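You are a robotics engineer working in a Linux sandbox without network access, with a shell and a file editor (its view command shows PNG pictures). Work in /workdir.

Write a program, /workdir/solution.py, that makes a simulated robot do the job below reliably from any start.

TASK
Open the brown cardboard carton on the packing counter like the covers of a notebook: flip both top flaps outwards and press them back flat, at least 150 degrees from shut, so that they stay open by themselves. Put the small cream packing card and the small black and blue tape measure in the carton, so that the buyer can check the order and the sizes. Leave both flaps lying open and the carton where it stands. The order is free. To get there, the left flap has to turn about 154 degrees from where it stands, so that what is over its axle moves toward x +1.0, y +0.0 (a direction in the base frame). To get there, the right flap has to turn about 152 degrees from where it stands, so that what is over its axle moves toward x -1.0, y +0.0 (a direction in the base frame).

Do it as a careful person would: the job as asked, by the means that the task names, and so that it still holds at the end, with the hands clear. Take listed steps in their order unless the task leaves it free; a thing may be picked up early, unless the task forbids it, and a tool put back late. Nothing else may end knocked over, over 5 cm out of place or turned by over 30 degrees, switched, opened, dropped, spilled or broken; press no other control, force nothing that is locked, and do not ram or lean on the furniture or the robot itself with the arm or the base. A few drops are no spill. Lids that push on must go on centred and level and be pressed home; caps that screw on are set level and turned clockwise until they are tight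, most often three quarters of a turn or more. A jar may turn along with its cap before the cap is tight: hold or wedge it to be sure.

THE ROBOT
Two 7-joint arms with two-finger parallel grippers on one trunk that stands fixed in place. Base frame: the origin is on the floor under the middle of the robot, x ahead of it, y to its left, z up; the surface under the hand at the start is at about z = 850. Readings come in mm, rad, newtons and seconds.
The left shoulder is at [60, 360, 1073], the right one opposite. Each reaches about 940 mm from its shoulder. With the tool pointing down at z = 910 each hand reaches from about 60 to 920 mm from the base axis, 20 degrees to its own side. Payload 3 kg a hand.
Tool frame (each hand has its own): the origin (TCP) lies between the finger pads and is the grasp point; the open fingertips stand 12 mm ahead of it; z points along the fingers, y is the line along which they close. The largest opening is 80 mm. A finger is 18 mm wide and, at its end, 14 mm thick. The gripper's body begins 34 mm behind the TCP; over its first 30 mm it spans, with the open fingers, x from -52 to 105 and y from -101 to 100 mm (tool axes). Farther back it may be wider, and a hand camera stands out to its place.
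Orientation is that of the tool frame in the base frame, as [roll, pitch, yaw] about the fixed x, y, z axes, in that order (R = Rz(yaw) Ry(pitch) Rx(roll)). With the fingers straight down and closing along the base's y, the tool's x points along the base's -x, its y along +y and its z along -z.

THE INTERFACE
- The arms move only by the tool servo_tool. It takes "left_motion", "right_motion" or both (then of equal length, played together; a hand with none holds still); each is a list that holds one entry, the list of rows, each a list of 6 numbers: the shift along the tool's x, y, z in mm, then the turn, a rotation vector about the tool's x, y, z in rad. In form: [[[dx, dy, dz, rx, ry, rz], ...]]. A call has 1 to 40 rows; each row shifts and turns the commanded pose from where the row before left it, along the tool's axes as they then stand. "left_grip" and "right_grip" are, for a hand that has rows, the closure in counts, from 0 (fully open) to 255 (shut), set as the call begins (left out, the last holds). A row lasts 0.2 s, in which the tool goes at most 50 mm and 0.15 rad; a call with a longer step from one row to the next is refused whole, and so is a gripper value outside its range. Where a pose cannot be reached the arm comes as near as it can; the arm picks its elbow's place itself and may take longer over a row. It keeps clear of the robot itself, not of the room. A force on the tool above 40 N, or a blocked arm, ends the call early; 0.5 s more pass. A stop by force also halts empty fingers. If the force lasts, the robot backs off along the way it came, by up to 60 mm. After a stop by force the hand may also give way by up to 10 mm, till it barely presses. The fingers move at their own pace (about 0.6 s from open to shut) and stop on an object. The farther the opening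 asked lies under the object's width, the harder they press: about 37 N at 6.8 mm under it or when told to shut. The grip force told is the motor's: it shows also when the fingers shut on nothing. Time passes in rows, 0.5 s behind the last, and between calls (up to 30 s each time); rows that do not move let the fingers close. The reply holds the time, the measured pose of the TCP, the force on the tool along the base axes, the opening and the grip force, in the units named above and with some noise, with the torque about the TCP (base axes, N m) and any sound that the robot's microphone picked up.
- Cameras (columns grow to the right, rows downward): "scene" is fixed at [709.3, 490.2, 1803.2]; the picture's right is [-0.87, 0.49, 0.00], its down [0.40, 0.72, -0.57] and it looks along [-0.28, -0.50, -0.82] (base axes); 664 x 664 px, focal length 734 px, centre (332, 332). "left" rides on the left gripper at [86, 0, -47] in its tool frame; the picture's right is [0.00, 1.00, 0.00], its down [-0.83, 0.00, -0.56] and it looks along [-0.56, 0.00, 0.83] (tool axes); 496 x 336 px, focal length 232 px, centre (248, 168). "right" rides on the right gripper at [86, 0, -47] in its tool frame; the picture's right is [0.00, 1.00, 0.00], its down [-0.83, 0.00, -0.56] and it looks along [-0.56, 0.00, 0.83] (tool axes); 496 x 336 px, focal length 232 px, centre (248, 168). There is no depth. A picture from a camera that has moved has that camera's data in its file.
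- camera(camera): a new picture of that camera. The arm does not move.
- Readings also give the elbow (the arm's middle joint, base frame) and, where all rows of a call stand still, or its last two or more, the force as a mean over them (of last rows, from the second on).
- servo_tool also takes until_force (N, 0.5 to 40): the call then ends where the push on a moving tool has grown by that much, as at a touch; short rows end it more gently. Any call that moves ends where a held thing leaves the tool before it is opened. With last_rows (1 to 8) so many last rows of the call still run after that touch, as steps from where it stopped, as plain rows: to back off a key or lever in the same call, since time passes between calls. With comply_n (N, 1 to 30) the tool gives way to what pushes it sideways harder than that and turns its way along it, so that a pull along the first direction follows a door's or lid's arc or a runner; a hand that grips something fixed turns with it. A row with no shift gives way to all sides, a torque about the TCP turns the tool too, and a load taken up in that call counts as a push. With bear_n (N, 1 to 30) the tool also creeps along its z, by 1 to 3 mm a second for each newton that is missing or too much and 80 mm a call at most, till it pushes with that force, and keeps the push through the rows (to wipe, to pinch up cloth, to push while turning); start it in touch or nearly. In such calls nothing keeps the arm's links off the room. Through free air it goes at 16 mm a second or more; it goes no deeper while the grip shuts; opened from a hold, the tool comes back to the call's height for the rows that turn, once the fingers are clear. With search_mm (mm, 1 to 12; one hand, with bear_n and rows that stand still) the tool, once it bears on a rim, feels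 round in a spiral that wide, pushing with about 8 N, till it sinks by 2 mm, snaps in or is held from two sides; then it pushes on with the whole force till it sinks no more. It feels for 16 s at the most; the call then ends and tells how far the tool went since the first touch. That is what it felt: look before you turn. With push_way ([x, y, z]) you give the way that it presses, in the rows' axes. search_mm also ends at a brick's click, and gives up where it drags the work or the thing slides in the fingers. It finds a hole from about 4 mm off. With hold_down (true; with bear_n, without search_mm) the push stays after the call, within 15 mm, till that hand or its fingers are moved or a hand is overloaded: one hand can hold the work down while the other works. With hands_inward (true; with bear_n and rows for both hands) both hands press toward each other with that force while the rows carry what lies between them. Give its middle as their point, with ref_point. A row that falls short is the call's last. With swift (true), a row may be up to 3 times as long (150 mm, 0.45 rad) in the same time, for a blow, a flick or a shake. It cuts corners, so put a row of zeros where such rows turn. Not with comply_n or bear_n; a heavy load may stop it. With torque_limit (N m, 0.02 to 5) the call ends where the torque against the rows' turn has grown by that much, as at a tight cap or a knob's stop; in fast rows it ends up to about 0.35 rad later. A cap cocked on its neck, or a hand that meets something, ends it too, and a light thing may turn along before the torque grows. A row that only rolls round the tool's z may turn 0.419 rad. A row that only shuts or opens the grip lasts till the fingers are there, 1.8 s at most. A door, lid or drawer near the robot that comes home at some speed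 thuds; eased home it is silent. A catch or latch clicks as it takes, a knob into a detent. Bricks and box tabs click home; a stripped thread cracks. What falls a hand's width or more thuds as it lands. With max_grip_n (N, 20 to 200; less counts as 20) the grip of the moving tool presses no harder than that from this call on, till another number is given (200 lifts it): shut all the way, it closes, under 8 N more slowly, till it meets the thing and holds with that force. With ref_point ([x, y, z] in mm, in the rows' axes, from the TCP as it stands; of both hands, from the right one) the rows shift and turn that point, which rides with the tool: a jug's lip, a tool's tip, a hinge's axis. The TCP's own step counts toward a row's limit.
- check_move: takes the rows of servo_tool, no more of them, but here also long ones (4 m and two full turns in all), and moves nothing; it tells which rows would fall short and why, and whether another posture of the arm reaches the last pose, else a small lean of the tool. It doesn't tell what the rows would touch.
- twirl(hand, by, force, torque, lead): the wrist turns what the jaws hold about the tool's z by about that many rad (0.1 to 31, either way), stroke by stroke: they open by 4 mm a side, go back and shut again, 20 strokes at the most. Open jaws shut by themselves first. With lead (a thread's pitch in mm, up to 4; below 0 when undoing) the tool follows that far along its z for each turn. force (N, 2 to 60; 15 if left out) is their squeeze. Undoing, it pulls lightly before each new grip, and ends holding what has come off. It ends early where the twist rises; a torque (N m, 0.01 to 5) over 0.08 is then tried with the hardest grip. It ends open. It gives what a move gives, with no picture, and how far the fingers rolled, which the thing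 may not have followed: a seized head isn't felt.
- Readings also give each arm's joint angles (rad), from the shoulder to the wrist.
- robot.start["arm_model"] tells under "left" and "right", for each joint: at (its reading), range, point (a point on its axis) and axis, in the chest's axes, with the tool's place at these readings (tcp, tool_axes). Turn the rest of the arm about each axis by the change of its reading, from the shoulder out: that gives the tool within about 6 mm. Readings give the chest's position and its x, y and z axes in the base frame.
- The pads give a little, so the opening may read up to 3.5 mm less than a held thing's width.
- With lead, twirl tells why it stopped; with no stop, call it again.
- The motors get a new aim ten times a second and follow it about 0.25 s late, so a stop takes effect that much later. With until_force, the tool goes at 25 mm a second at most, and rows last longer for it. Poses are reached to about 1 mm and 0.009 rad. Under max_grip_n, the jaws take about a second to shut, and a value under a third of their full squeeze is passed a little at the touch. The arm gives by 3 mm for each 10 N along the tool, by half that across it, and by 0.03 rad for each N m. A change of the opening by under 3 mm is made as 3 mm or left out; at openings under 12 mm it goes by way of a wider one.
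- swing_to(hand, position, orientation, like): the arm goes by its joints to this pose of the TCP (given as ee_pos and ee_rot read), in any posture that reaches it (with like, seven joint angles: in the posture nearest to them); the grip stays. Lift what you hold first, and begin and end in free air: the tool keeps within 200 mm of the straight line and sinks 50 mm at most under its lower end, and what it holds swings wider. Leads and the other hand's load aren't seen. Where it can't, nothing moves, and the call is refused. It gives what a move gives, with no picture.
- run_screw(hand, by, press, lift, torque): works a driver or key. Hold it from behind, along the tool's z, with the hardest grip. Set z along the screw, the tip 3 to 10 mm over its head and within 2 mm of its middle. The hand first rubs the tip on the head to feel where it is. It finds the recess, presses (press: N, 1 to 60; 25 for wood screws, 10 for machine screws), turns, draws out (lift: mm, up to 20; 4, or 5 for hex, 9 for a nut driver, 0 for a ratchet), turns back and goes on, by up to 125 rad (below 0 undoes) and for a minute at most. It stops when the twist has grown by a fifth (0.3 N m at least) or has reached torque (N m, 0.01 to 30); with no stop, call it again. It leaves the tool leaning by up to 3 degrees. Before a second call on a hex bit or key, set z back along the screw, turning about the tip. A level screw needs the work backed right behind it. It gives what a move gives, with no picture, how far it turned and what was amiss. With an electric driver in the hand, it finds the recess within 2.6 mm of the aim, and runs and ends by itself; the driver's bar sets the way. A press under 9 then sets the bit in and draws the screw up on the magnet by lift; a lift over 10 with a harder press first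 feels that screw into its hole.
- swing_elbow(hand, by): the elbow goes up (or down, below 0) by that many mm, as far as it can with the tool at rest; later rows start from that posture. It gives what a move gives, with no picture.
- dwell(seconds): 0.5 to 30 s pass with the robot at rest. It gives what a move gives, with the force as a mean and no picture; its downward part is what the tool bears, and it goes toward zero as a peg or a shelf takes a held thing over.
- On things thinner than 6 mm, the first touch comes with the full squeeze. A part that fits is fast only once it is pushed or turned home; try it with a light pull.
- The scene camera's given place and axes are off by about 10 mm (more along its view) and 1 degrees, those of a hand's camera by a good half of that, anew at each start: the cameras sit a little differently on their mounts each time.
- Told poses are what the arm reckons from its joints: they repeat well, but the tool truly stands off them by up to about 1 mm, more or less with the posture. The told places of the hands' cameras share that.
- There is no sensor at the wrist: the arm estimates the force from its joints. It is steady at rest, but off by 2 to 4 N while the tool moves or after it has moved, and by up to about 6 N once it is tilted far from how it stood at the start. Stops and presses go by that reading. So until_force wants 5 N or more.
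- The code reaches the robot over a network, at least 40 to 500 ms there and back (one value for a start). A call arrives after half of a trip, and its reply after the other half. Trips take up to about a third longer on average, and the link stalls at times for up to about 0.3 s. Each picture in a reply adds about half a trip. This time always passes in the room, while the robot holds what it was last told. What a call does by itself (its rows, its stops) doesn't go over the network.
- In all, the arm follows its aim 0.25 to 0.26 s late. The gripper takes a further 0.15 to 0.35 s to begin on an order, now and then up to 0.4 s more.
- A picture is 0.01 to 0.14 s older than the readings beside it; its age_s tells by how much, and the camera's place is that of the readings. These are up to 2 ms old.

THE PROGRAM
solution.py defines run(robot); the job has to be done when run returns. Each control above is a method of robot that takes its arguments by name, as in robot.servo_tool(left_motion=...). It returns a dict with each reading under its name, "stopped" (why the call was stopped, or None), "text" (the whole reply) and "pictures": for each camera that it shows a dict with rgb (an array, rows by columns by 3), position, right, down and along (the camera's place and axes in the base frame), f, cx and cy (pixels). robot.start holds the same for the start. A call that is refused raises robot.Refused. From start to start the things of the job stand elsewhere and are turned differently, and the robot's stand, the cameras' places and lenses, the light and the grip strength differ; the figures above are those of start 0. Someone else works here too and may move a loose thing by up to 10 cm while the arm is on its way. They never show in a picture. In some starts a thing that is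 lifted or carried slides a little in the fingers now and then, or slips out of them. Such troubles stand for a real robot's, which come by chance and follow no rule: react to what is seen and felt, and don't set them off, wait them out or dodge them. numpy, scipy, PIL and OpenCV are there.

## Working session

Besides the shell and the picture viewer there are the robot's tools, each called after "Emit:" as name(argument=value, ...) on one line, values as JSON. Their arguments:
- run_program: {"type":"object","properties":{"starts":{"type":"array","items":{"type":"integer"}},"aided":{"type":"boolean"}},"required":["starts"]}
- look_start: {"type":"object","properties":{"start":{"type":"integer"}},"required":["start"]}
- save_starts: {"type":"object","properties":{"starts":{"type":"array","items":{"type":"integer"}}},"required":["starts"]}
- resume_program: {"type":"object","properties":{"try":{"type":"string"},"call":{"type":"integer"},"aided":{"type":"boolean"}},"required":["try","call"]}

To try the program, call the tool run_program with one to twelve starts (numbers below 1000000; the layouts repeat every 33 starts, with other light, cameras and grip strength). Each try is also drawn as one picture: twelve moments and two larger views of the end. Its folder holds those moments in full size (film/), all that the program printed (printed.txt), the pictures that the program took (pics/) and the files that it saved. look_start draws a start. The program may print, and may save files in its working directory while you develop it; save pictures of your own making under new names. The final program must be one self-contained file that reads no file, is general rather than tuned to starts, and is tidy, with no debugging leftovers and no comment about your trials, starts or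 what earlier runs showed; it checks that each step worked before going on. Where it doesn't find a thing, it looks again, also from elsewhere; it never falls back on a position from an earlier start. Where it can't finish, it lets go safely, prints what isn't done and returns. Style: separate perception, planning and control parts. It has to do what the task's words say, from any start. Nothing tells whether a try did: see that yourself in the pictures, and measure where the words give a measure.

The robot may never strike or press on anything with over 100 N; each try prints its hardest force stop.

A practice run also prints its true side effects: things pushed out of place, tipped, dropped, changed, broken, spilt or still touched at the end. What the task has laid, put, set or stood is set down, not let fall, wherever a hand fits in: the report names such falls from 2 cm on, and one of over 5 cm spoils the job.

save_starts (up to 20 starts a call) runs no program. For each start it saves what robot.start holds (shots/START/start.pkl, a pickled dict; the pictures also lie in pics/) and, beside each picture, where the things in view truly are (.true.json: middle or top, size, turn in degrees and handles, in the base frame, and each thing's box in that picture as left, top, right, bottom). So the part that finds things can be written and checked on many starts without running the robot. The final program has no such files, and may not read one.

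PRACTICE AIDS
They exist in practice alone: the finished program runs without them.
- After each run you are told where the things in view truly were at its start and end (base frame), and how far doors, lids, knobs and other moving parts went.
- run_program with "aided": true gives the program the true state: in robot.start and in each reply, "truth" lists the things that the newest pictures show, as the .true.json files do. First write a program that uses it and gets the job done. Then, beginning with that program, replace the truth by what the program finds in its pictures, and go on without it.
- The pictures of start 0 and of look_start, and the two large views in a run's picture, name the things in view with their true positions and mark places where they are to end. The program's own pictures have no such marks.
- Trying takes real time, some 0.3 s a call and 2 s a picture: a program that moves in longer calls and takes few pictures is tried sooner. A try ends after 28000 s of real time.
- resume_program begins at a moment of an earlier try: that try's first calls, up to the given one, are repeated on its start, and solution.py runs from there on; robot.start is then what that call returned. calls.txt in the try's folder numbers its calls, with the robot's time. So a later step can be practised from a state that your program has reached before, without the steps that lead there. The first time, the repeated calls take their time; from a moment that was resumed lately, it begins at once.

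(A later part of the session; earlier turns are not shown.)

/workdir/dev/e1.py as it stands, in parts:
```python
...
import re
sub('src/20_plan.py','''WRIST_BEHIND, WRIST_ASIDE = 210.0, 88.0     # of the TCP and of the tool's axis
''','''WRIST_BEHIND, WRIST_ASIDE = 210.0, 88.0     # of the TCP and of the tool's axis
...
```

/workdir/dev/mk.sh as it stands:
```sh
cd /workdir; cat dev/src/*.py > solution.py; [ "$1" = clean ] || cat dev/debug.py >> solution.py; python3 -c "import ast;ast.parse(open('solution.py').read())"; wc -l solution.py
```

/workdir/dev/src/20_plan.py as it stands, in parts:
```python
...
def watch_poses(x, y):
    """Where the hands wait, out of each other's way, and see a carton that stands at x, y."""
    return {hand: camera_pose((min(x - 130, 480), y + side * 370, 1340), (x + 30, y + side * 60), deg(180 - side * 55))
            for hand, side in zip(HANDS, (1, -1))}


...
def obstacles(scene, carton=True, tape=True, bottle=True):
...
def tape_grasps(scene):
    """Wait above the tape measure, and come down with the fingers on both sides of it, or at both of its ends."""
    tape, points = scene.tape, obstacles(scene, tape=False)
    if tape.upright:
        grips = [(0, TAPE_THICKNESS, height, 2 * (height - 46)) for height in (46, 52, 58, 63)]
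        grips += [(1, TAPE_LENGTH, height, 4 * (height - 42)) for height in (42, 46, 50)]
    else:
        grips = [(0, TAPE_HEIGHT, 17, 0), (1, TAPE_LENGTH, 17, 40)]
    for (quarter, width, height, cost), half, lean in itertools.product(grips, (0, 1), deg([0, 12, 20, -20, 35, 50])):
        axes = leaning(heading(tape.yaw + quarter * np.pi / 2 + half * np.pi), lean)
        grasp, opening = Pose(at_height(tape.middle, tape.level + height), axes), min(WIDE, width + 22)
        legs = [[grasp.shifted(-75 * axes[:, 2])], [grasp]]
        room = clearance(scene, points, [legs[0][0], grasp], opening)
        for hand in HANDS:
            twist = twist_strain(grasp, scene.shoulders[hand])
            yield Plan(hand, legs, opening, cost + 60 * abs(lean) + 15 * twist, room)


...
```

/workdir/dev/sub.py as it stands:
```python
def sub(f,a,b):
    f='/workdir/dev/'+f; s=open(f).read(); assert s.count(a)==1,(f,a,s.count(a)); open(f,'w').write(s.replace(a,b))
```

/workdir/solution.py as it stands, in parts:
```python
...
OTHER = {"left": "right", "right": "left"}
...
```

View /workdir/start0/pics/000_scene.png

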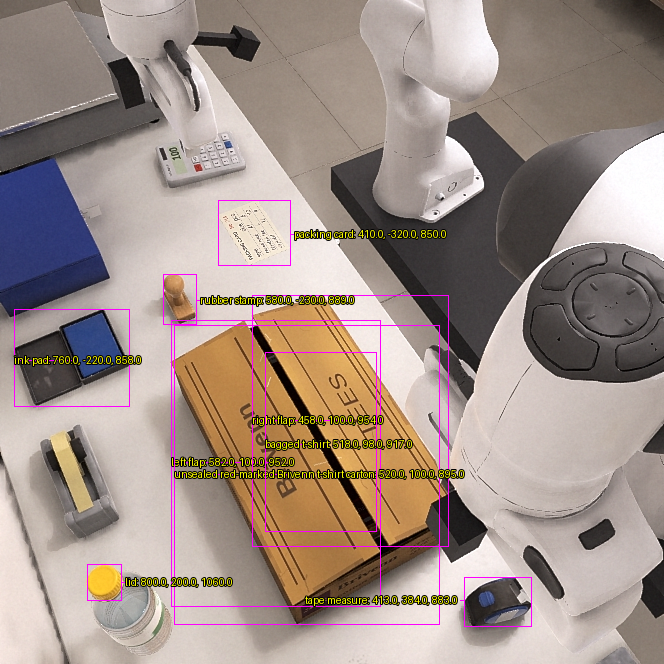

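View /workdir/runs/075_start270/film.png

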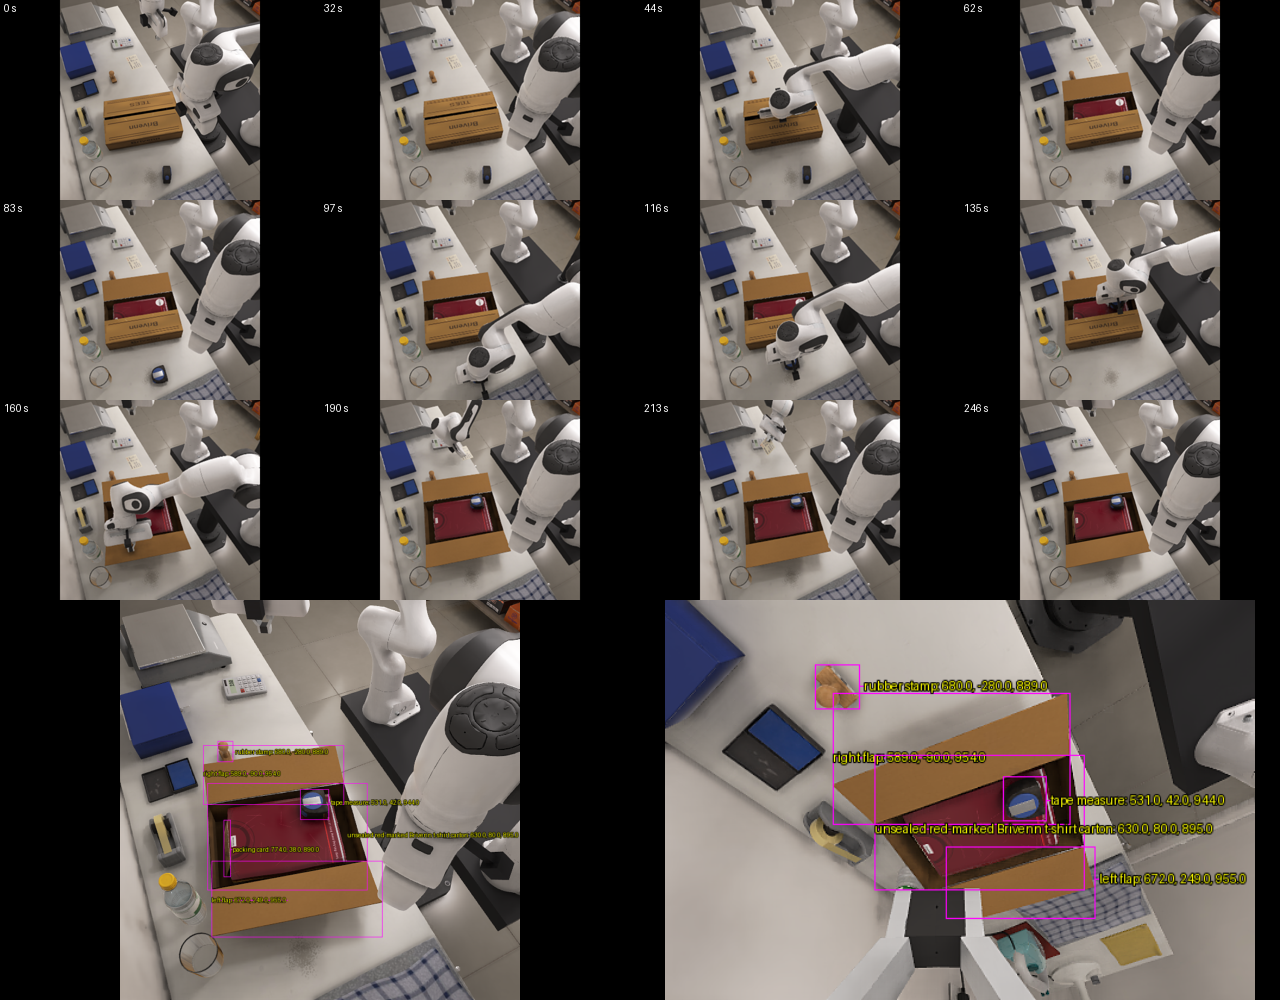

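```bash
cd /workdir/dev; cp -r src old/src_075; python3 - <<'E'
from sub import sub
sub('src/20_plan.py','''    tape, points = scene.tape, obstacles(scene, tape=False)
    if tape.upright:
        grips''','''    tape, points = scene.tape, obstacles(scene, tape=False)
    crowding = {OTHER[hand]: max(0, 150 - np.linalg.norm((waiting.position - tape.middle)[:2])) / 2
                for hand, waiting in watch_poses(scene.carton.x, scene.carton.y).items()}
    if tape.upright:
        grips''')
sub('src/20_plan.py','''cost + 60 * abs(lean) + 15 * twist, room)''','''cost + 60 * abs(lean) + 15 * twist + crowding[hand], room)''')
sub('src/20_plan.py','''    """Wait above the tape measure, and come down with the fingers on both sides of it, or at both of its ends."""
''','''    """Wait above the tape measure, and come down with the fingers on both sides of it, or at both of its ends.

    A hand that reaches under the waiting one has little room to rise.
    """
''')
E
cat sub.py; sh mk.sh; cd ..; grep -n "crowding" solution.py
```

```text
def sub(f,a,b):
    f='/workdir/dev/'+f; s=open(f).read(); assert s.count(a)==1,(f,a,s.count(a)); open(f,'w').write(s.replace(a,b))
2096 solution.py
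1270:    crowding = {OTHER[hand]: max(0, 150 - np.linalg.norm((waiting.position - tape.middle)[:2])) / 2
1284:            yield Plan(hand, legs, opening, cost + 60 * abs(lean) + 15 * twist + crowding[hand], room)
```

Emit:
run_program(starts=[312])

```text
start 312: the program ran to its end; ended at 261 s after 152 calls; force stops 0; side effects: none; picture: runs/076_start312/film.png
truly, at the start (base frame, mm): left flap middle [532.0, -50.0, 952.0], turned to 10.8 degrees (shut 0.0, open 170.0); right flap middle [408.0, -50.0, 954.0], turned to 12.9 degrees (shut 0.0, open 170.0); packing card middle [360.0, -470.0, 850.0], turned -90.0 degrees; unsealed red-marked Brivenn t-shirt carton middle [470.0, -50.0, 895.0], turned -180.0 degrees; tape measure middle [401.0, 196.0, 883.0], turned -120.0 degrees; lid middle [750.0, 50.0, 1060.0], turned -90.0 degrees; water bottle middle [750.0, 50.0, 956.0], turned -90.0 degrees; iron plug middle [835.0, 390.0, 1050.0], turned -90.0 degrees; tumbler middle [750.0, 170.0, 896.0], turned -90.0 degrees; bagged t-shirt middle [468.0, -52.0, 917.0]; rubber stamp middle [530.0, -380.0, 889.0], turned -90.0 degrees; bagged t-shirt middle [469.0, -49.0, 892.0]; pen pot middle [760.0, 310.0, 899.0], turned -90.0 degrees; bagged t-shirt middle [470.0, -47.0, 867.0]
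truly, at the end (base frame, mm): left flap middle [644.0, -53.0, 953.0], turned to 167.9 degrees (shut 0.0, open 170.0); right flap middle [295.0, -48.0, 955.0], turned to 165.8 degrees (shut 0.0, open 170.0); packing card middle [473.0, -215.0, 888.0], turned -1.0 degrees; unsealed red-marked Brivenn t-shirt carton middle [469.0, -50.0, 895.0], turned 179.0 degrees; tape measure middle [471.0, 112.0, 887.0], turned 179.0 degrees; rubber stamp middle [530.0, -380.0, 889.0], turned -90.0 degrees
truly, parts that move: left flap turns from 0 (shut) to 170 (open) degrees: 10.8 at the start, 10.8 to 167.9 on the way, 167.9 at the end; right flap turns from 0 (shut) to 170 (open) degrees: 12.9 at the start, -0 to 165.8 on the way, 165.8 at the end; cash box lid turns from 0 (shut) to 105 (open) degrees: -0 at the start, -0 to -0 on the way, -0 at the end; cash box key turns from 0 (shut) to 90 (open) degrees: 0 at the start, 0 to 0 on the way, 0 at the end; top packing counter drawer slides from 0 (shut) to 488 (open) mm: 0 at the start, 0 to 0 on the way, 0 at the end
put the tape measure in: it has slipped out of the fingers
Done.
```

Emit:
run_program(starts=[265,266,267,268,269,271,272,274,275,276,277])

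```text
start 265: the program ran to its end; ended at 300 s after 152 calls; force stops 0; side effects: none; picture: runs/077_start265/film.png
truly, at the start (base frame, mm): left flap middle [599.0, 110.0, 952.0], turned to 10.8 degrees (shut 0.0, open 170.0); right flap middle [475.0, 102.0, 954.0], turned to 12.9 degrees (shut 0.0, open 170.0); packing card middle [410.0, -320.0, 850.0], turned -90.0 degrees; unsealed red-marked Brivenn t-shirt carton middle [537.0, 106.0, 895.0], turned -176.0 degrees; tape measure middle [332.0, 261.0, 883.0], turned 47.0 degrees; bagged t-shirt middle [535.0, 104.0, 917.0]; rubber stamp middle [580.0, -230.0, 889.0], turned -90.0 degrees; bagged t-shirt middle [536.0, 107.0, 892.0]; lid middle [800.0, 200.0, 1060.0], turned -90.0 degrees; bagged t-shirt middle [537.0, 109.0, 867.0]; iron plug middle [885.0, 540.0, 1050.0], turned -90.0 degrees
truly, at the end (base frame, mm): left flap middle [711.0, 115.0, 952.0], turned to 169.0 degrees (shut 0.0, open 170.0); right flap middle [361.0, 98.0, 955.0], turned to 166.0 degrees (shut 0.0, open 170.0); packing card middle [509.0, -60.0, 889.0], turned 3.0 degrees; unsealed red-marked Brivenn t-shirt carton middle [536.0, 107.0, 895.0], turned -177.0 degrees; tape measure middle [528.0, 270.0, 887.0], turned 4.0 degrees; rubber stamp middle [580.0, -230.0, 889.0], turned -90.0 degrees
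truly, parts that move: left flap turns from 0 (shut) to 170 (open) degrees: 10.8 at the start, 10.2 to 169 on the way, 169 at the end; right flap turns from 0 (shut) to 170 (open) degrees: 12.9 at the start, -0 to 166 on the way, 166 at the end; cash box key turns from 0 (shut) to 90 (open) degrees: 0 at the start, 0 to 0 on the way, 0 at the end; cash box lid turns from 0 (shut) to 105 (open) degrees: -0 at the start, -0 to -0 on the way, -0 at the end; iron heat dial turns from 0 (shut) to 270 (open) degrees: 0 at the start, 0 to 0 on the way, 0 at the end; top packing counter drawer slides from 0 (shut) to 488 (open) mm: 0 at the start, 0 to 0 on the way, 0 at the end
put the tape measure in: the tape is not where it was
Done.

start 266: the program ran to its end; ended at 237 s after 145 calls; force stops 0; side effects: none; picture: runs/077_start266/film.png
truly, at the start (base frame, mm): left flap middle [582.0, 50.0, 952.0], turned to 10.8 degrees (shut 0.0, open 170.0); right flap middle [458.0, 50.0, 954.0], turned to 12.9 degrees (shut 0.0, open 170.0); packing card middle [410.0, -370.0, 850.0], turned -90.0 degrees; unsealed red-marked Brivenn t-shirt carton middle [520.0, 50.0, 895.0], turned -180.0 degrees; tape measure middle [469.0, 274.0, 883.0], turned 171.0 degrees; lid middle [800.0, 150.0, 1060.0], turned -90.0 degrees; rubber stamp middle [580.0, -280.0, 889.0], turned -90.0 degrees; bagged t-shirt middle [518.0, 48.0, 917.0]; water bottle middle [800.0, 150.0, 956.0], turned -90.0 degrees; bagged t-shirt middle [519.0, 51.0, 892.0]; tumbler middle [800.0, 270.0, 896.0], turned -90.0 degrees; bagged t-shirt middle [520.0, 53.0, 867.0]; ink pad middle [760.0, -270.0, 858.0], turned -90.0 degrees; pen pot middle [810.0, 410.0, 899.0], turned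 -90.0 degrees; tape dispenser middle [810.0, -70.0, 886.0], turned -90.0 degrees
truly, at the end (base frame, mm): left flap middle [696.0, 50.0, 954.0], turned to 167.3 degrees (shut 0.0, open 170.0); right flap middle [346.0, 50.0, 953.0], turned to 167.7 degrees (shut 0.0, open 170.0); packing card middle [524.0, -115.0, 888.0], turned 0.0 degrees; unsealed red-marked Brivenn t-shirt carton middle [521.0, 50.0, 895.0], turned 180.0 degrees; tape measure middle [520.0, 213.0, 887.0], turned 0.0 degrees; rubber stamp middle [580.0, -280.0, 889.0], turned -90.0 degrees
truly, parts that move: left flap turns from 0 (shut) to 170 (open) degrees: 10.8 at the start, 3.4 to 167.3 on the way, 167.3 at the end; right flap turns from 0 (shut) to 170 (open) degrees: 12.9 at the start, 12.9 to 167.7 on the way, 167.7 at the end; cash box key turns from 0 (shut) to 90 (open) degrees: 0 at the start, 0 to 0 on the way, 0 at the end; cash box lid turns from 0 (shut) to 105 (open) degrees: -0 at the start, -0 to -0 on the way, -0 at the end; top packing counter drawer slides from 0 (shut) to 488 (open) mm: 0 at the start, 0 to 0 on the way, 0 at the end
put the tape measure in: the tape is not where it was
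Done.

start 267: the program ran to its end; ended at 275 s after 136 calls; force stops 0; side effects: none; picture: runs/077_start267/film.png
truly, at the start (base frame, mm): left flap middle [667.0, 60.0, 952.0], turned to 10.8 degrees (shut 0.0, open 170.0); right flap middle [543.0, 56.0, 954.0], turned to 12.9 degrees (shut 0.0, open 170.0); packing card middle [460.0, -370.0, 850.0], turned -90.0 degrees; unsealed red-marked Brivenn t-shirt carton middle [605.0, 58.0, 895.0], turned -178.0 degrees; tape measure middle [425.0, 362.0, 883.0], turned 119.0 degrees; lid middle [850.0, 150.0, 1060.0], turned -90.0 degrees; bagged t-shirt middle [603.0, 56.0, 917.0]; water bottle middle [850.0, 150.0, 956.0], turned -90.0 degrees; tumbler middle [850.0, 270.0, 896.0], turned -90.0 degrees; pen pot middle [860.0, 410.0, 899.0], turned -90.0 degrees
truly, at the end (base frame, mm): left flap middle [776.0, 66.0, 952.0], turned to 168.6 degrees (shut 0.0, open 170.0); right flap middle [427.0, 50.0, 956.0], turned to 165.2 degrees (shut 0.0, open 170.0); packing card middle [612.0, -95.0, 892.0], turned 2.0 degrees; unsealed red-marked Brivenn t-shirt carton middle [601.0, 58.0, 895.0], turned -177.0 degrees; tape measure middle [593.0, 221.0, 887.0], turned 3.0 degrees; rubber stamp middle [630.0, -280.0, 889.0], turned -90.0 degrees
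truly, parts that move: left flap turns from 0 (shut) to 170 (open) degrees: 10.8 at the start, 10.8 to 168.6 on the way, 168.6 at the end; right flap turns from 0 (shut) to 170 (open) degrees: 12.9 at the start, 0 to 165.2 on the way, 165.2 at the end; cash box key turns from 0 (shut) to 90 (open) degrees: 0 at the start, 0 to 0 on the way, 0 at the end; cash box lid turns from 0 (shut) to 105 (open) degrees: -0 at the start, -0 to -0 on the way, -0 at the end; top packing counter drawer slides from 0 (shut) to 488 (open) mm: 0 at the start, 0 to 0 on the way, 0 at the end
Done.

start 268: the program ran to its end; ended at 290 s after 158 calls; force stops 0; side effects: none; picture: runs/077_start268/film.png
truly, at the start (base frame, mm): left flap middle [596.0, 57.0, 952.0], turned to 10.8 degrees (shut 0.0, open 170.0); right flap middle [472.0, 63.0, 954.0], turned to 12.9 degrees (shut 0.0, open 170.0); packing card middle [410.0, -420.0, 850.0], turned -90.0 degrees; unsealed red-marked Brivenn t-shirt carton middle [534.0, 60.0, 895.0], turned 177.0 degrees; tape measure middle [344.0, 210.0, 883.0], turned 18.0 degrees; lid middle [800.0, 100.0, 1060.0], turned -90.0 degrees; bagged t-shirt middle [532.0, 58.0, 917.0]; rubber stamp middle [580.0, -330.0, 889.0], turned -90.0 degrees; bagged t-shirt middle [533.0, 61.0, 892.0]; bagged t-shirt middle [534.0, 63.0, 867.0]
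truly, at the end (base frame, mm): left flap middle [707.0, 49.0, 954.0], turned to 166.5 degrees (shut 0.0, open 170.0); right flap middle [359.0, 71.0, 954.0], turned to 166.6 degrees (shut 0.0, open 170.0); packing card middle [531.0, 225.0, 888.0], turned 176.0 degrees; unsealed red-marked Brivenn t-shirt carton middle [533.0, 60.0, 895.0], turned 176.0 degrees; tape measure middle [523.0, -101.0, 887.0], turned -3.0 degrees; rubber stamp middle [580.0, -330.0, 889.0], turned -90.0 degrees
truly, parts that move: left flap turns from 0 (shut) to 170 (open) degrees: 10.8 at the start, 10.2 to 166.5 on the way, 166.5 at the end; right flap turns from 0 (shut) to 170 (open) degrees: 12.9 at the start, -0 to 166.6 on the way, 166.6 at the end; cash box key turns from 0 (shut) to 90 (open) degrees: 0 at the start, 0 to 0 on the way, 0 at the end; cash box lid turns from 0 (shut) to 105 (open) degrees: -0 at the start, -0 to -0 on the way, -0 at the end; iron heat dial turns from 0 (shut) to 270 (open) degrees: 0 at the start, 0 to 0 on the way, 0 at the end; top packing counter drawer slides from 0 (shut) to 488 (open) mm: 0 at the start, 0 to 0 on the way, 0 at the end
Done.

start 269: the program ran to its end; ended at 230 s after 120 calls; force stops 0; side effects: none; picture: runs/077_start269/film.png
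truly, at the start (base frame, mm): left flap middle [632.0, 68.0, 952.0], turned to 10.8 degrees (shut 0.0, open 170.0); right flap middle [532.0, -6.0, 954.0], turned to 12.9 degrees (shut 0.0, open 170.0); packing card middle [460.0, -370.0, 850.0], turned -90.0 degrees; unsealed red-marked Brivenn t-shirt carton middle [582.0, 31.0, 895.0], turned -144.0 degrees; tape measure middle [638.0, 382.0, 883.0], turned 116.0 degrees; bagged t-shirt middle [582.0, 28.0, 917.0]; bagged t-shirt middle [581.0, 31.0, 892.0]; lid middle [850.0, 150.0, 1060.0], turned -90.0 degrees; rubber stamp middle [630.0, -280.0, 889.0], turned -90.0 degrees; bagged t-shirt middle [580.0, 34.0, 867.0]; water bottle middle [850.0, 150.0, 956.0], turned -90.0 degrees
truly, at the end (base frame, mm): left flap middle [724.0, 135.0, 954.0], turned to 166.3 degrees (shut 0.0, open 170.0); right flap middle [442.0, -73.0, 952.0], turned to 168.5 degrees (shut 0.0, open 170.0); packing card middle [667.0, -93.0, 891.0], turned -144.0 degrees; unsealed red-marked Brivenn t-shirt carton middle [583.0, 31.0, 895.0], turned -144.0 degrees; tape measure middle [485.0, 163.0, 887.0], turned 37.0 degrees; rubber stamp middle [630.0, -280.0, 889.0], turned -90.0 degrees
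truly, parts that move: left flap turns from 0 (shut) to 170 (open) degrees: 10.8 at the start, 3.2 to 166.3 on the way, 166.3 at the end; right flap turns from 0 (shut) to 170 (open) degrees: 12.9 at the start, 12.9 to 168.5 on the way, 168.5 at the end; cash box key turns from 0 (shut) to 90 (open) degrees: 0 at the start, 0 to 0 on the way, 0 at the end; cash box lid turns from 0 (shut) to 105 (open) degrees: -0 at the start, -0 to -0 on the way, -0 at the end; top packing counter drawer slides from 0 (shut) to 488 (open) mm: 0 at the start, 0 to 0 on the way, 0 at the end; iron heat dial turns from 0 (shut) to 270 (open) degrees: 0 at the start, 0 to 0 on the way, 0 at the end
Done.

start 271: the program ran to its end; ended at 308 s after 151 calls; force stops 0; side effects: none; picture: runs/077_start271/film.png
truly, at the start (base frame, mm): left flap middle [648.0, 66.0, 952.0], turned to 10.8 degrees (shut 0.0, open 170.0); right flap middle [531.0, 108.0, 954.0], turned to 12.9 degrees (shut 0.0, open 170.0); packing card middle [460.0, -370.0, 850.0], turned -90.0 degrees; unsealed red-marked Brivenn t-shirt carton middle [590.0, 87.0, 895.0], turned 161.0 degrees; tape measure middle [541.0, 390.0, 883.0], turned -151.0 degrees; bagged t-shirt middle [588.0, 86.0, 917.0]; lid middle [850.0, 150.0, 1060.0], turned -90.0 degrees; bagged t-shirt middle [589.0, 88.0, 892.0]; rubber stamp middle [630.0, -280.0, 889.0], turned -90.0 degrees; bagged t-shirt middle [591.0, 90.0, 867.0]; water bottle middle [850.0, 150.0, 956.0], turned -90.0 degrees; tumbler middle [850.0, 270.0, 896.0], turned -90.0 degrees
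truly, at the end (base frame, mm): left flap middle [753.0, 29.0, 951.0], turned to 169.6 degrees (shut 0.0, open 170.0); right flap middle [423.0, 146.0, 955.0], turned to 165.9 degrees (shut 0.0, open 170.0); packing card middle [527.0, -64.0, 887.0], turned -19.0 degrees; unsealed red-marked Brivenn t-shirt carton middle [588.0, 88.0, 895.0], turned 161.0 degrees; tape measure middle [642.0, 244.0, 887.0], turned -20.0 degrees; rubber stamp middle [630.0, -280.0, 889.0], turned -90.0 degrees
truly, parts that move: left flap turns from 0 (shut) to 170 (open) degrees: 10.8 at the start, 10.8 to 169.6 on the way, 169.6 at the end; right flap turns from 0 (shut) to 170 (open) degrees: 12.9 at the start, 0.7 to 165.9 on the way, 165.9 at the end; cash box key turns from 0 (shut) to 90 (open) degrees: 0 at the start, 0 to 0 on the way, 0 at the end; cash box lid turns from 0 (shut) to 105 (open) degrees: -0 at the start, -0 to -0 on the way, -0 at the end; iron heat dial turns from 0 (shut) to 270 (open) degrees: 0 at the start, 0 to 0 on the way, 0 at the end; top packing counter drawer slides from 0 (shut) to 488 (open) mm: 0 at the start, 0 to 0 on the way, 0 at the end
put the tape measure in: it has slipped out of the fingers
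Done.

start 272: the program ran to its end; ended at 311 s after 153 calls; force stops 0; side effects: none; picture: runs/077_start272/film.png
truly, at the start (base frame, mm): left flap middle [492.0, 30.0, 952.0], turned to 10.8 degrees (shut 0.0, open 170.0); right flap middle [406.0, 119.0, 954.0], turned to 12.9 degrees (shut 0.0, open 170.0); packing card middle [360.0, -370.0, 850.0], turned -90.0 degrees; unsealed red-marked Brivenn t-shirt carton middle [449.0, 74.0, 895.0], turned 134.0 degrees; tape measure middle [640.0, 385.0, 883.0], turned -116.0 degrees; lid middle [750.0, 150.0, 1060.0], turned -90.0 degrees; bagged t-shirt middle [446.0, 74.0, 917.0]; water bottle middle [750.0, 150.0, 956.0], turned -90.0 degrees; bagged t-shirt middle [449.0, 75.0, 892.0]; tumbler middle [750.0, 270.0, 896.0], turned -90.0 degrees
truly, at the end (base frame, mm): left flap middle [571.0, -53.0, 955.0], turned to 166.2 degrees (shut 0.0, open 170.0); right flap middle [329.0, 199.0, 951.0], turned to 169.8 degrees (shut 0.0, open 170.0); packing card middle [326.0, -37.0, 888.0], turned -46.0 degrees; unsealed red-marked Brivenn t-shirt carton middle [450.0, 73.0, 895.0], turned 134.0 degrees; tape measure middle [567.0, 185.0, 887.0], turned 134.0 degrees
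truly, parts that move: left flap turns from 0 (shut) to 170 (open) degrees: 10.8 at the start, 1.9 to 166.2 on the way, 166.2 at the end; right flap turns from 0 (shut) to 170 (open) degrees: 12.9 at the start, 12.9 to 169.8 on the way, 169.8 at the end; cash box key turns from 0 (shut) to 90 (open) degrees: 0 at the start, 0 to 0 on the way, 0 at the end; cash box lid turns from 0 (shut) to 105 (open) degrees: -0 at the start, -0 to -0 on the way, -0 at the end; top packing counter drawer slides from 0 (shut) to 488 (open) mm: 0 at the start, 0 to 0 on the way, 0 at the end
put the card in: the card is not where it was
Done.

start 274: the program ran to its end; ended at 298 s after 135 calls; force stops 0; side effects: none; picture: runs/077_start274/film.png
truly, at the start (base frame, mm): left flap middle [734.0, -36.0, 952.0], turned to 10.8 degrees (shut 0.0, open 170.0); right flap middle [610.0, -32.0, 954.0], turned to 12.9 degrees (shut 0.0, open 170.0); packing card middle [510.0, -420.0, 850.0], turned -90.0 degrees; unsealed red-marked Brivenn t-shirt carton middle [672.0, -34.0, 895.0], turned 178.0 degrees; tape measure middle [471.0, 299.0, 883.0], turned -10.0 degrees; lid middle [900.0, 100.0, 1060.0], turned -90.0 degrees; rubber stamp middle [680.0, -330.0, 889.0], turned -90.0 degrees; bagged t-shirt middle [670.0, -36.0, 917.0]; water bottle middle [900.0, 100.0, 956.0], turned -90.0 degrees; bagged t-shirt middle [671.0, -33.0, 892.0]; tumbler middle [900.0, 220.0, 896.0], turned -90.0 degrees; bagged t-shirt middle [672.0, -31.0, 867.0]; cash box key middle [756.0, -559.0, 886.0], turned to 0.0 degrees (shut 0.0, open 90.0); iron plug middle [985.0, 440.0, 1050.0], turned -90.0 degrees
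truly, at the end (base frame, mm): left flap middle [843.0, -43.0, 951.0], turned to 169.5 degrees (shut 0.0, open 170.0); right flap middle [494.0, -26.0, 956.0], turned to 165.2 degrees (shut 0.0, open 170.0); packing card middle [667.0, -188.0, 892.0], turned -4.0 degrees; unsealed red-marked Brivenn t-shirt carton middle [668.0, -34.0, 895.0], turned 177.0 degrees; tape measure middle [675.0, 128.0, 887.0], turned -3.0 degrees; rubber stamp middle [680.0, -330.0, 889.0], turned -90.0 degrees
truly, parts that move: left flap turns from 0 (shut) to 170 (open) degrees: 10.8 at the start, 10.8 to 169.5 on the way, 169.5 at the end; right flap turns from 0 (shut) to 170 (open) degrees: 12.9 at the start, -0 to 165.2 on the way, 165.2 at the end; cash box key turns from 0 (shut) to 90 (open) degrees: 0 at the start, 0 to 0 on the way, 0 at the end; cash box lid turns from 0 (shut) to 105 (open) degrees: -0 at the start, -0 to -0 on the way, -0 at the end; top packing counter drawer slides from 0 (shut) to 488 (open) mm: 0 at the start, 0 to 0 on the way, 0 at the end
Done.

start 275: the program ran to its end; ended at 247 s after 150 calls; force stops 0; side effects: none; picture: runs/077_start275/film.png
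truly, at the start (base frame, mm): left flap middle [600.0, -29.0, 952.0], turned to 10.8 degrees (shut 0.0, open 170.0); right flap middle [536.0, 77.0, 954.0], turned to 12.9 degrees (shut 0.0, open 170.0); packing card middle [460.0, -370.0, 850.0], turned -90.0 degrees; unsealed red-marked Brivenn t-shirt carton middle [568.0, 24.0, 895.0], turned 121.0 degrees; tape measure middle [558.0, 361.0, 883.0], turned -73.0 degrees; rubber stamp middle [630.0, -280.0, 889.0], turned -90.0 degrees; bagged t-shirt middle [565.0, 25.0, 917.0]; bagged t-shirt middle [568.0, 25.0, 892.0]; lid middle [850.0, 150.0, 1060.0], turned -90.0 degrees; bagged t-shirt middle [571.0, 26.0, 867.0]
truly, at the end (base frame, mm): left flap middle [657.0, -125.0, 953.0], turned to 167.9 degrees (shut 0.0, open 170.0); right flap middle [478.0, 175.0, 955.0], turned to 165.4 degrees (shut 0.0, open 170.0); packing card middle [413.0, -37.0, 888.0], turned -59.0 degrees; unsealed red-marked Brivenn t-shirt carton middle [567.0, 25.0, 895.0], turned 121.0 degrees; tape measure middle [705.0, 107.0, 887.0], turned -59.0 degrees; rubber stamp middle [630.0, -280.0, 889.0], turned -90.0 degrees
truly, parts that move: left flap turns from 0 (shut) to 170 (open) degrees: 10.8 at the start, 10.8 to 167.9 on the way, 167.9 at the end; right flap turns from 0 (shut) to 170 (open) degrees: 12.9 at the start, 0.6 to 165.4 on the way, 165.4 at the end; cash box key turns from 0 (shut) to 90 (open) degrees: 0 at the start, 0 to 0 on the way, 0 at the end; cash box lid turns from 0 (shut) to 105 (open) degrees: -0 at the start, -0 to -0 on the way, -0 at the end; top packing counter drawer slides from 0 (shut) to 488 (open) mm: 0 at the start, 0 to 0 on the way, 0 at the end
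Done.

start 276: the program ran to its end; ended at 286 s after 138 calls; force stops 0; side effects: none; picture: runs/077_start276/film.png
truly, at the start (base frame, mm): left flap middle [684.0, -97.0, 952.0], turned to 10.8 degrees (shut 0.0, open 170.0); right flap middle [642.0, 20.0, 954.0], turned to 12.9 degrees (shut 0.0, open 170.0); packing card middle [560.0, -470.0, 850.0], turned -90.0 degrees; unsealed red-marked Brivenn t-shirt carton middle [663.0, -39.0, 895.0], turned 110.0 degrees; tape measure middle [706.0, 213.0, 883.0], turned 3.0 degrees; bagged t-shirt middle [660.0, -38.0, 917.0]; bagged t-shirt middle [663.0, -38.0, 892.0]; bagged t-shirt middle [666.0, -38.0, 867.0]
truly, at the end (base frame, mm): left flap middle [725.0, -202.0, 952.0], turned to 168.6 degrees (shut 0.0, open 170.0); right flap middle [602.0, 125.0, 955.0], turned to 166.1 degrees (shut 0.0, open 170.0); packing card middle [511.0, -102.0, 888.0], turned -69.0 degrees; unsealed red-marked Brivenn t-shirt carton middle [663.0, -38.0, 895.0], turned 111.0 degrees; tape measure middle [816.0, 20.0, 887.0], turned 111.0 degrees
truly, parts that move: left flap turns from 0 (shut) to 170 (open) degrees: 10.8 at the start, 10.8 to 168.6 on the way, 168.6 at the end; right flap turns from 0 (shut) to 170 (open) degrees: 12.9 at the start, 0.8 to 166.1 on the way, 166.1 at the end; top packing counter drawer slides from 0 (shut) to 488 (open) mm: 0 at the start, 0 to 0 on the way, 0 at the end; cash box key turns from 0 (shut) to 90 (open) degrees: 0 at the start, 0 to 0 on the way, 0 at the end; cash box lid turns from 0 (shut) to 105 (open) degrees: -0 at the start, -0 to -0 on the way, -0 at the end
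Done.

start 277: the program ran to its end; ended at 292 s after 147 calls; force stops 0; side effects: none; picture: runs/077_start277/film.png
truly, at the start (base frame, mm): left flap middle [639.0, 32.0, 952.0], turned to 10.8 degrees (shut 0.0, open 170.0); right flap middle [518.0, 4.0, 954.0], turned to 12.9 degrees (shut 0.0, open 170.0); packing card middle [410.0, -370.0, 850.0], turned -90.0 degrees; unsealed red-marked Brivenn t-shirt carton middle [579.0, 18.0, 895.0], turned -167.0 degrees; tape measure middle [410.0, 377.0, 883.0], turned -135.0 degrees; lid middle [800.0, 150.0, 1060.0], turned -90.0 degrees; rubber stamp middle [580.0, -280.0, 889.0], turned -90.0 degrees; ink pad middle [760.0, -270.0, 858.0], turned -90.0 degrees; bagged t-shirt middle [578.0, 16.0, 917.0]; water bottle middle [800.0, 150.0, 956.0], turned -90.0 degrees; bagged t-shirt middle [578.0, 18.0, 892.0]; tumbler middle [800.0, 270.0, 896.0], turned -90.0 degrees; bagged t-shirt middle [579.0, 21.0, 867.0]; tape dispenser middle [810.0, -70.0, 886.0], turned -90.0 degrees; cash box lid middle [741.0, -510.0, 913.0], turned to -0.0 degrees (shut 0.0, open 105.0); cash box key middle [656.0, -509.0, 886.0], turned to 0.0 degrees (shut 0.0, open 90.0)
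truly, at the end (base frame, mm): left flap middle [751.0, 59.0, 954.0], turned to 166.3 degrees (shut 0.0, open 170.0); right flap middle [410.0, -22.0, 951.0], turned to 170.0 degrees (shut 0.0, open 170.0); packing card middle [593.0, -137.0, 892.0], turned 13.0 degrees; unsealed red-marked Brivenn t-shirt carton middle [581.0, 18.0, 895.0], turned -167.0 degrees; tape measure middle [543.0, 176.0, 887.0], turned -167.0 degrees; rubber stamp middle [580.0, -280.0, 889.0], turned -90.0 degrees; lid middle [820.0, 155.0, 1060.0], turned -91.0 degrees
truly, parts that move: left flap turns from 0 (shut) to 170 (open) degrees: 10.8 at the start, 3.5 to 166.3 on the way, 166.3 at the end; right flap turns from 0 (shut) to 170 (open) degrees: 12.9 at the start, 12.9 to 170 on the way, 170 at the end; cash box lid turns from 0 (shut) to 105 (open) degrees: -0 at the start, -0 to -0 on the way, -0 at the end; cash box key turns from 0 (shut) to 90 (open) degrees: 0 at the start, 0 to 0 on the way, 0 at the end; top packing counter drawer slides from 0 (shut) to 488 (open) mm: 0 at the start, 0 to 0 on the way, 0 at the end
Done.
```

```bash
cd /workdir; python3 dev/scan.py 076 077
```

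```text
076_start312 L15 F1l c33 r40 | Tl c361 r8!it has slipped out of the fi | Tl c385 r17 | F-1r c56 r22 | Tl c92 r10 | Cr c152 r8
077_start265 L1 F1r c37 r40 | Tr c377 r30!the tape is not where it was | Tl c369 r9 | F-1l c60 r23 | Tl c92 r10 | Cr c131 r7
077_start266 L2 F-1l c38 r40 | F1r c34 r40 | Tl c117 r7!the tape is not where it was | Tl c332 r6 | Cr c114 r5
077_start267 L3 Bl c3 r40 | F1r c40 r40 | F-1l c46 r40 | Tl c107 r10 | Cr c114 r6 sw1
077_start268 L4 F1r c34 r40 | Tr c365 r26 | F-1r c61 r23 | Tr c107 r10 | Cr c145 r6 chk7 q1=2.3 sw1
077_start269 L5 F-1l c52 r40 | F1l c21 r40 | Tl c175 r7 | Cr c202 r4 chk1 q1=2.3 tw=2.8 sw1
077_start271 L7 Bl c3 r38 | F1r c27 r40 | F-1l c27 r40 | Tl c156 r13!it has slipped out of the fi | Tl c158 r7 tw=2.8 sw1 | Cr c133 r8
077_start272 L8 F-1l c20 r40 | F1r c10 r40 | Tl c348 r8 | Tl c93 r10 | Cr c76 r6!the card is not where it was | Cr c144 r8
077_start274 L10 Bl c3 r33 | F1r c44 r40 | F-1r c101 r40 | Tl c83 r10 | Cr c142 r9
077_start275 L11 F1r c11 r40 | Tl c327 r40 | F-1l c25 r22 | Tl c91 r10 | Cr c138 r4
077_start276 L12 F1r c12 r40 | Tl c389 r40 | F-1r c88 r18 | Tr c195 r7 | Cr c169 r8
077_start277 L13 Bl c3 r40 | F-1l c44 r40 | F1l c31 r40 | Tl c76 r10 | Cr c122 r6
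```

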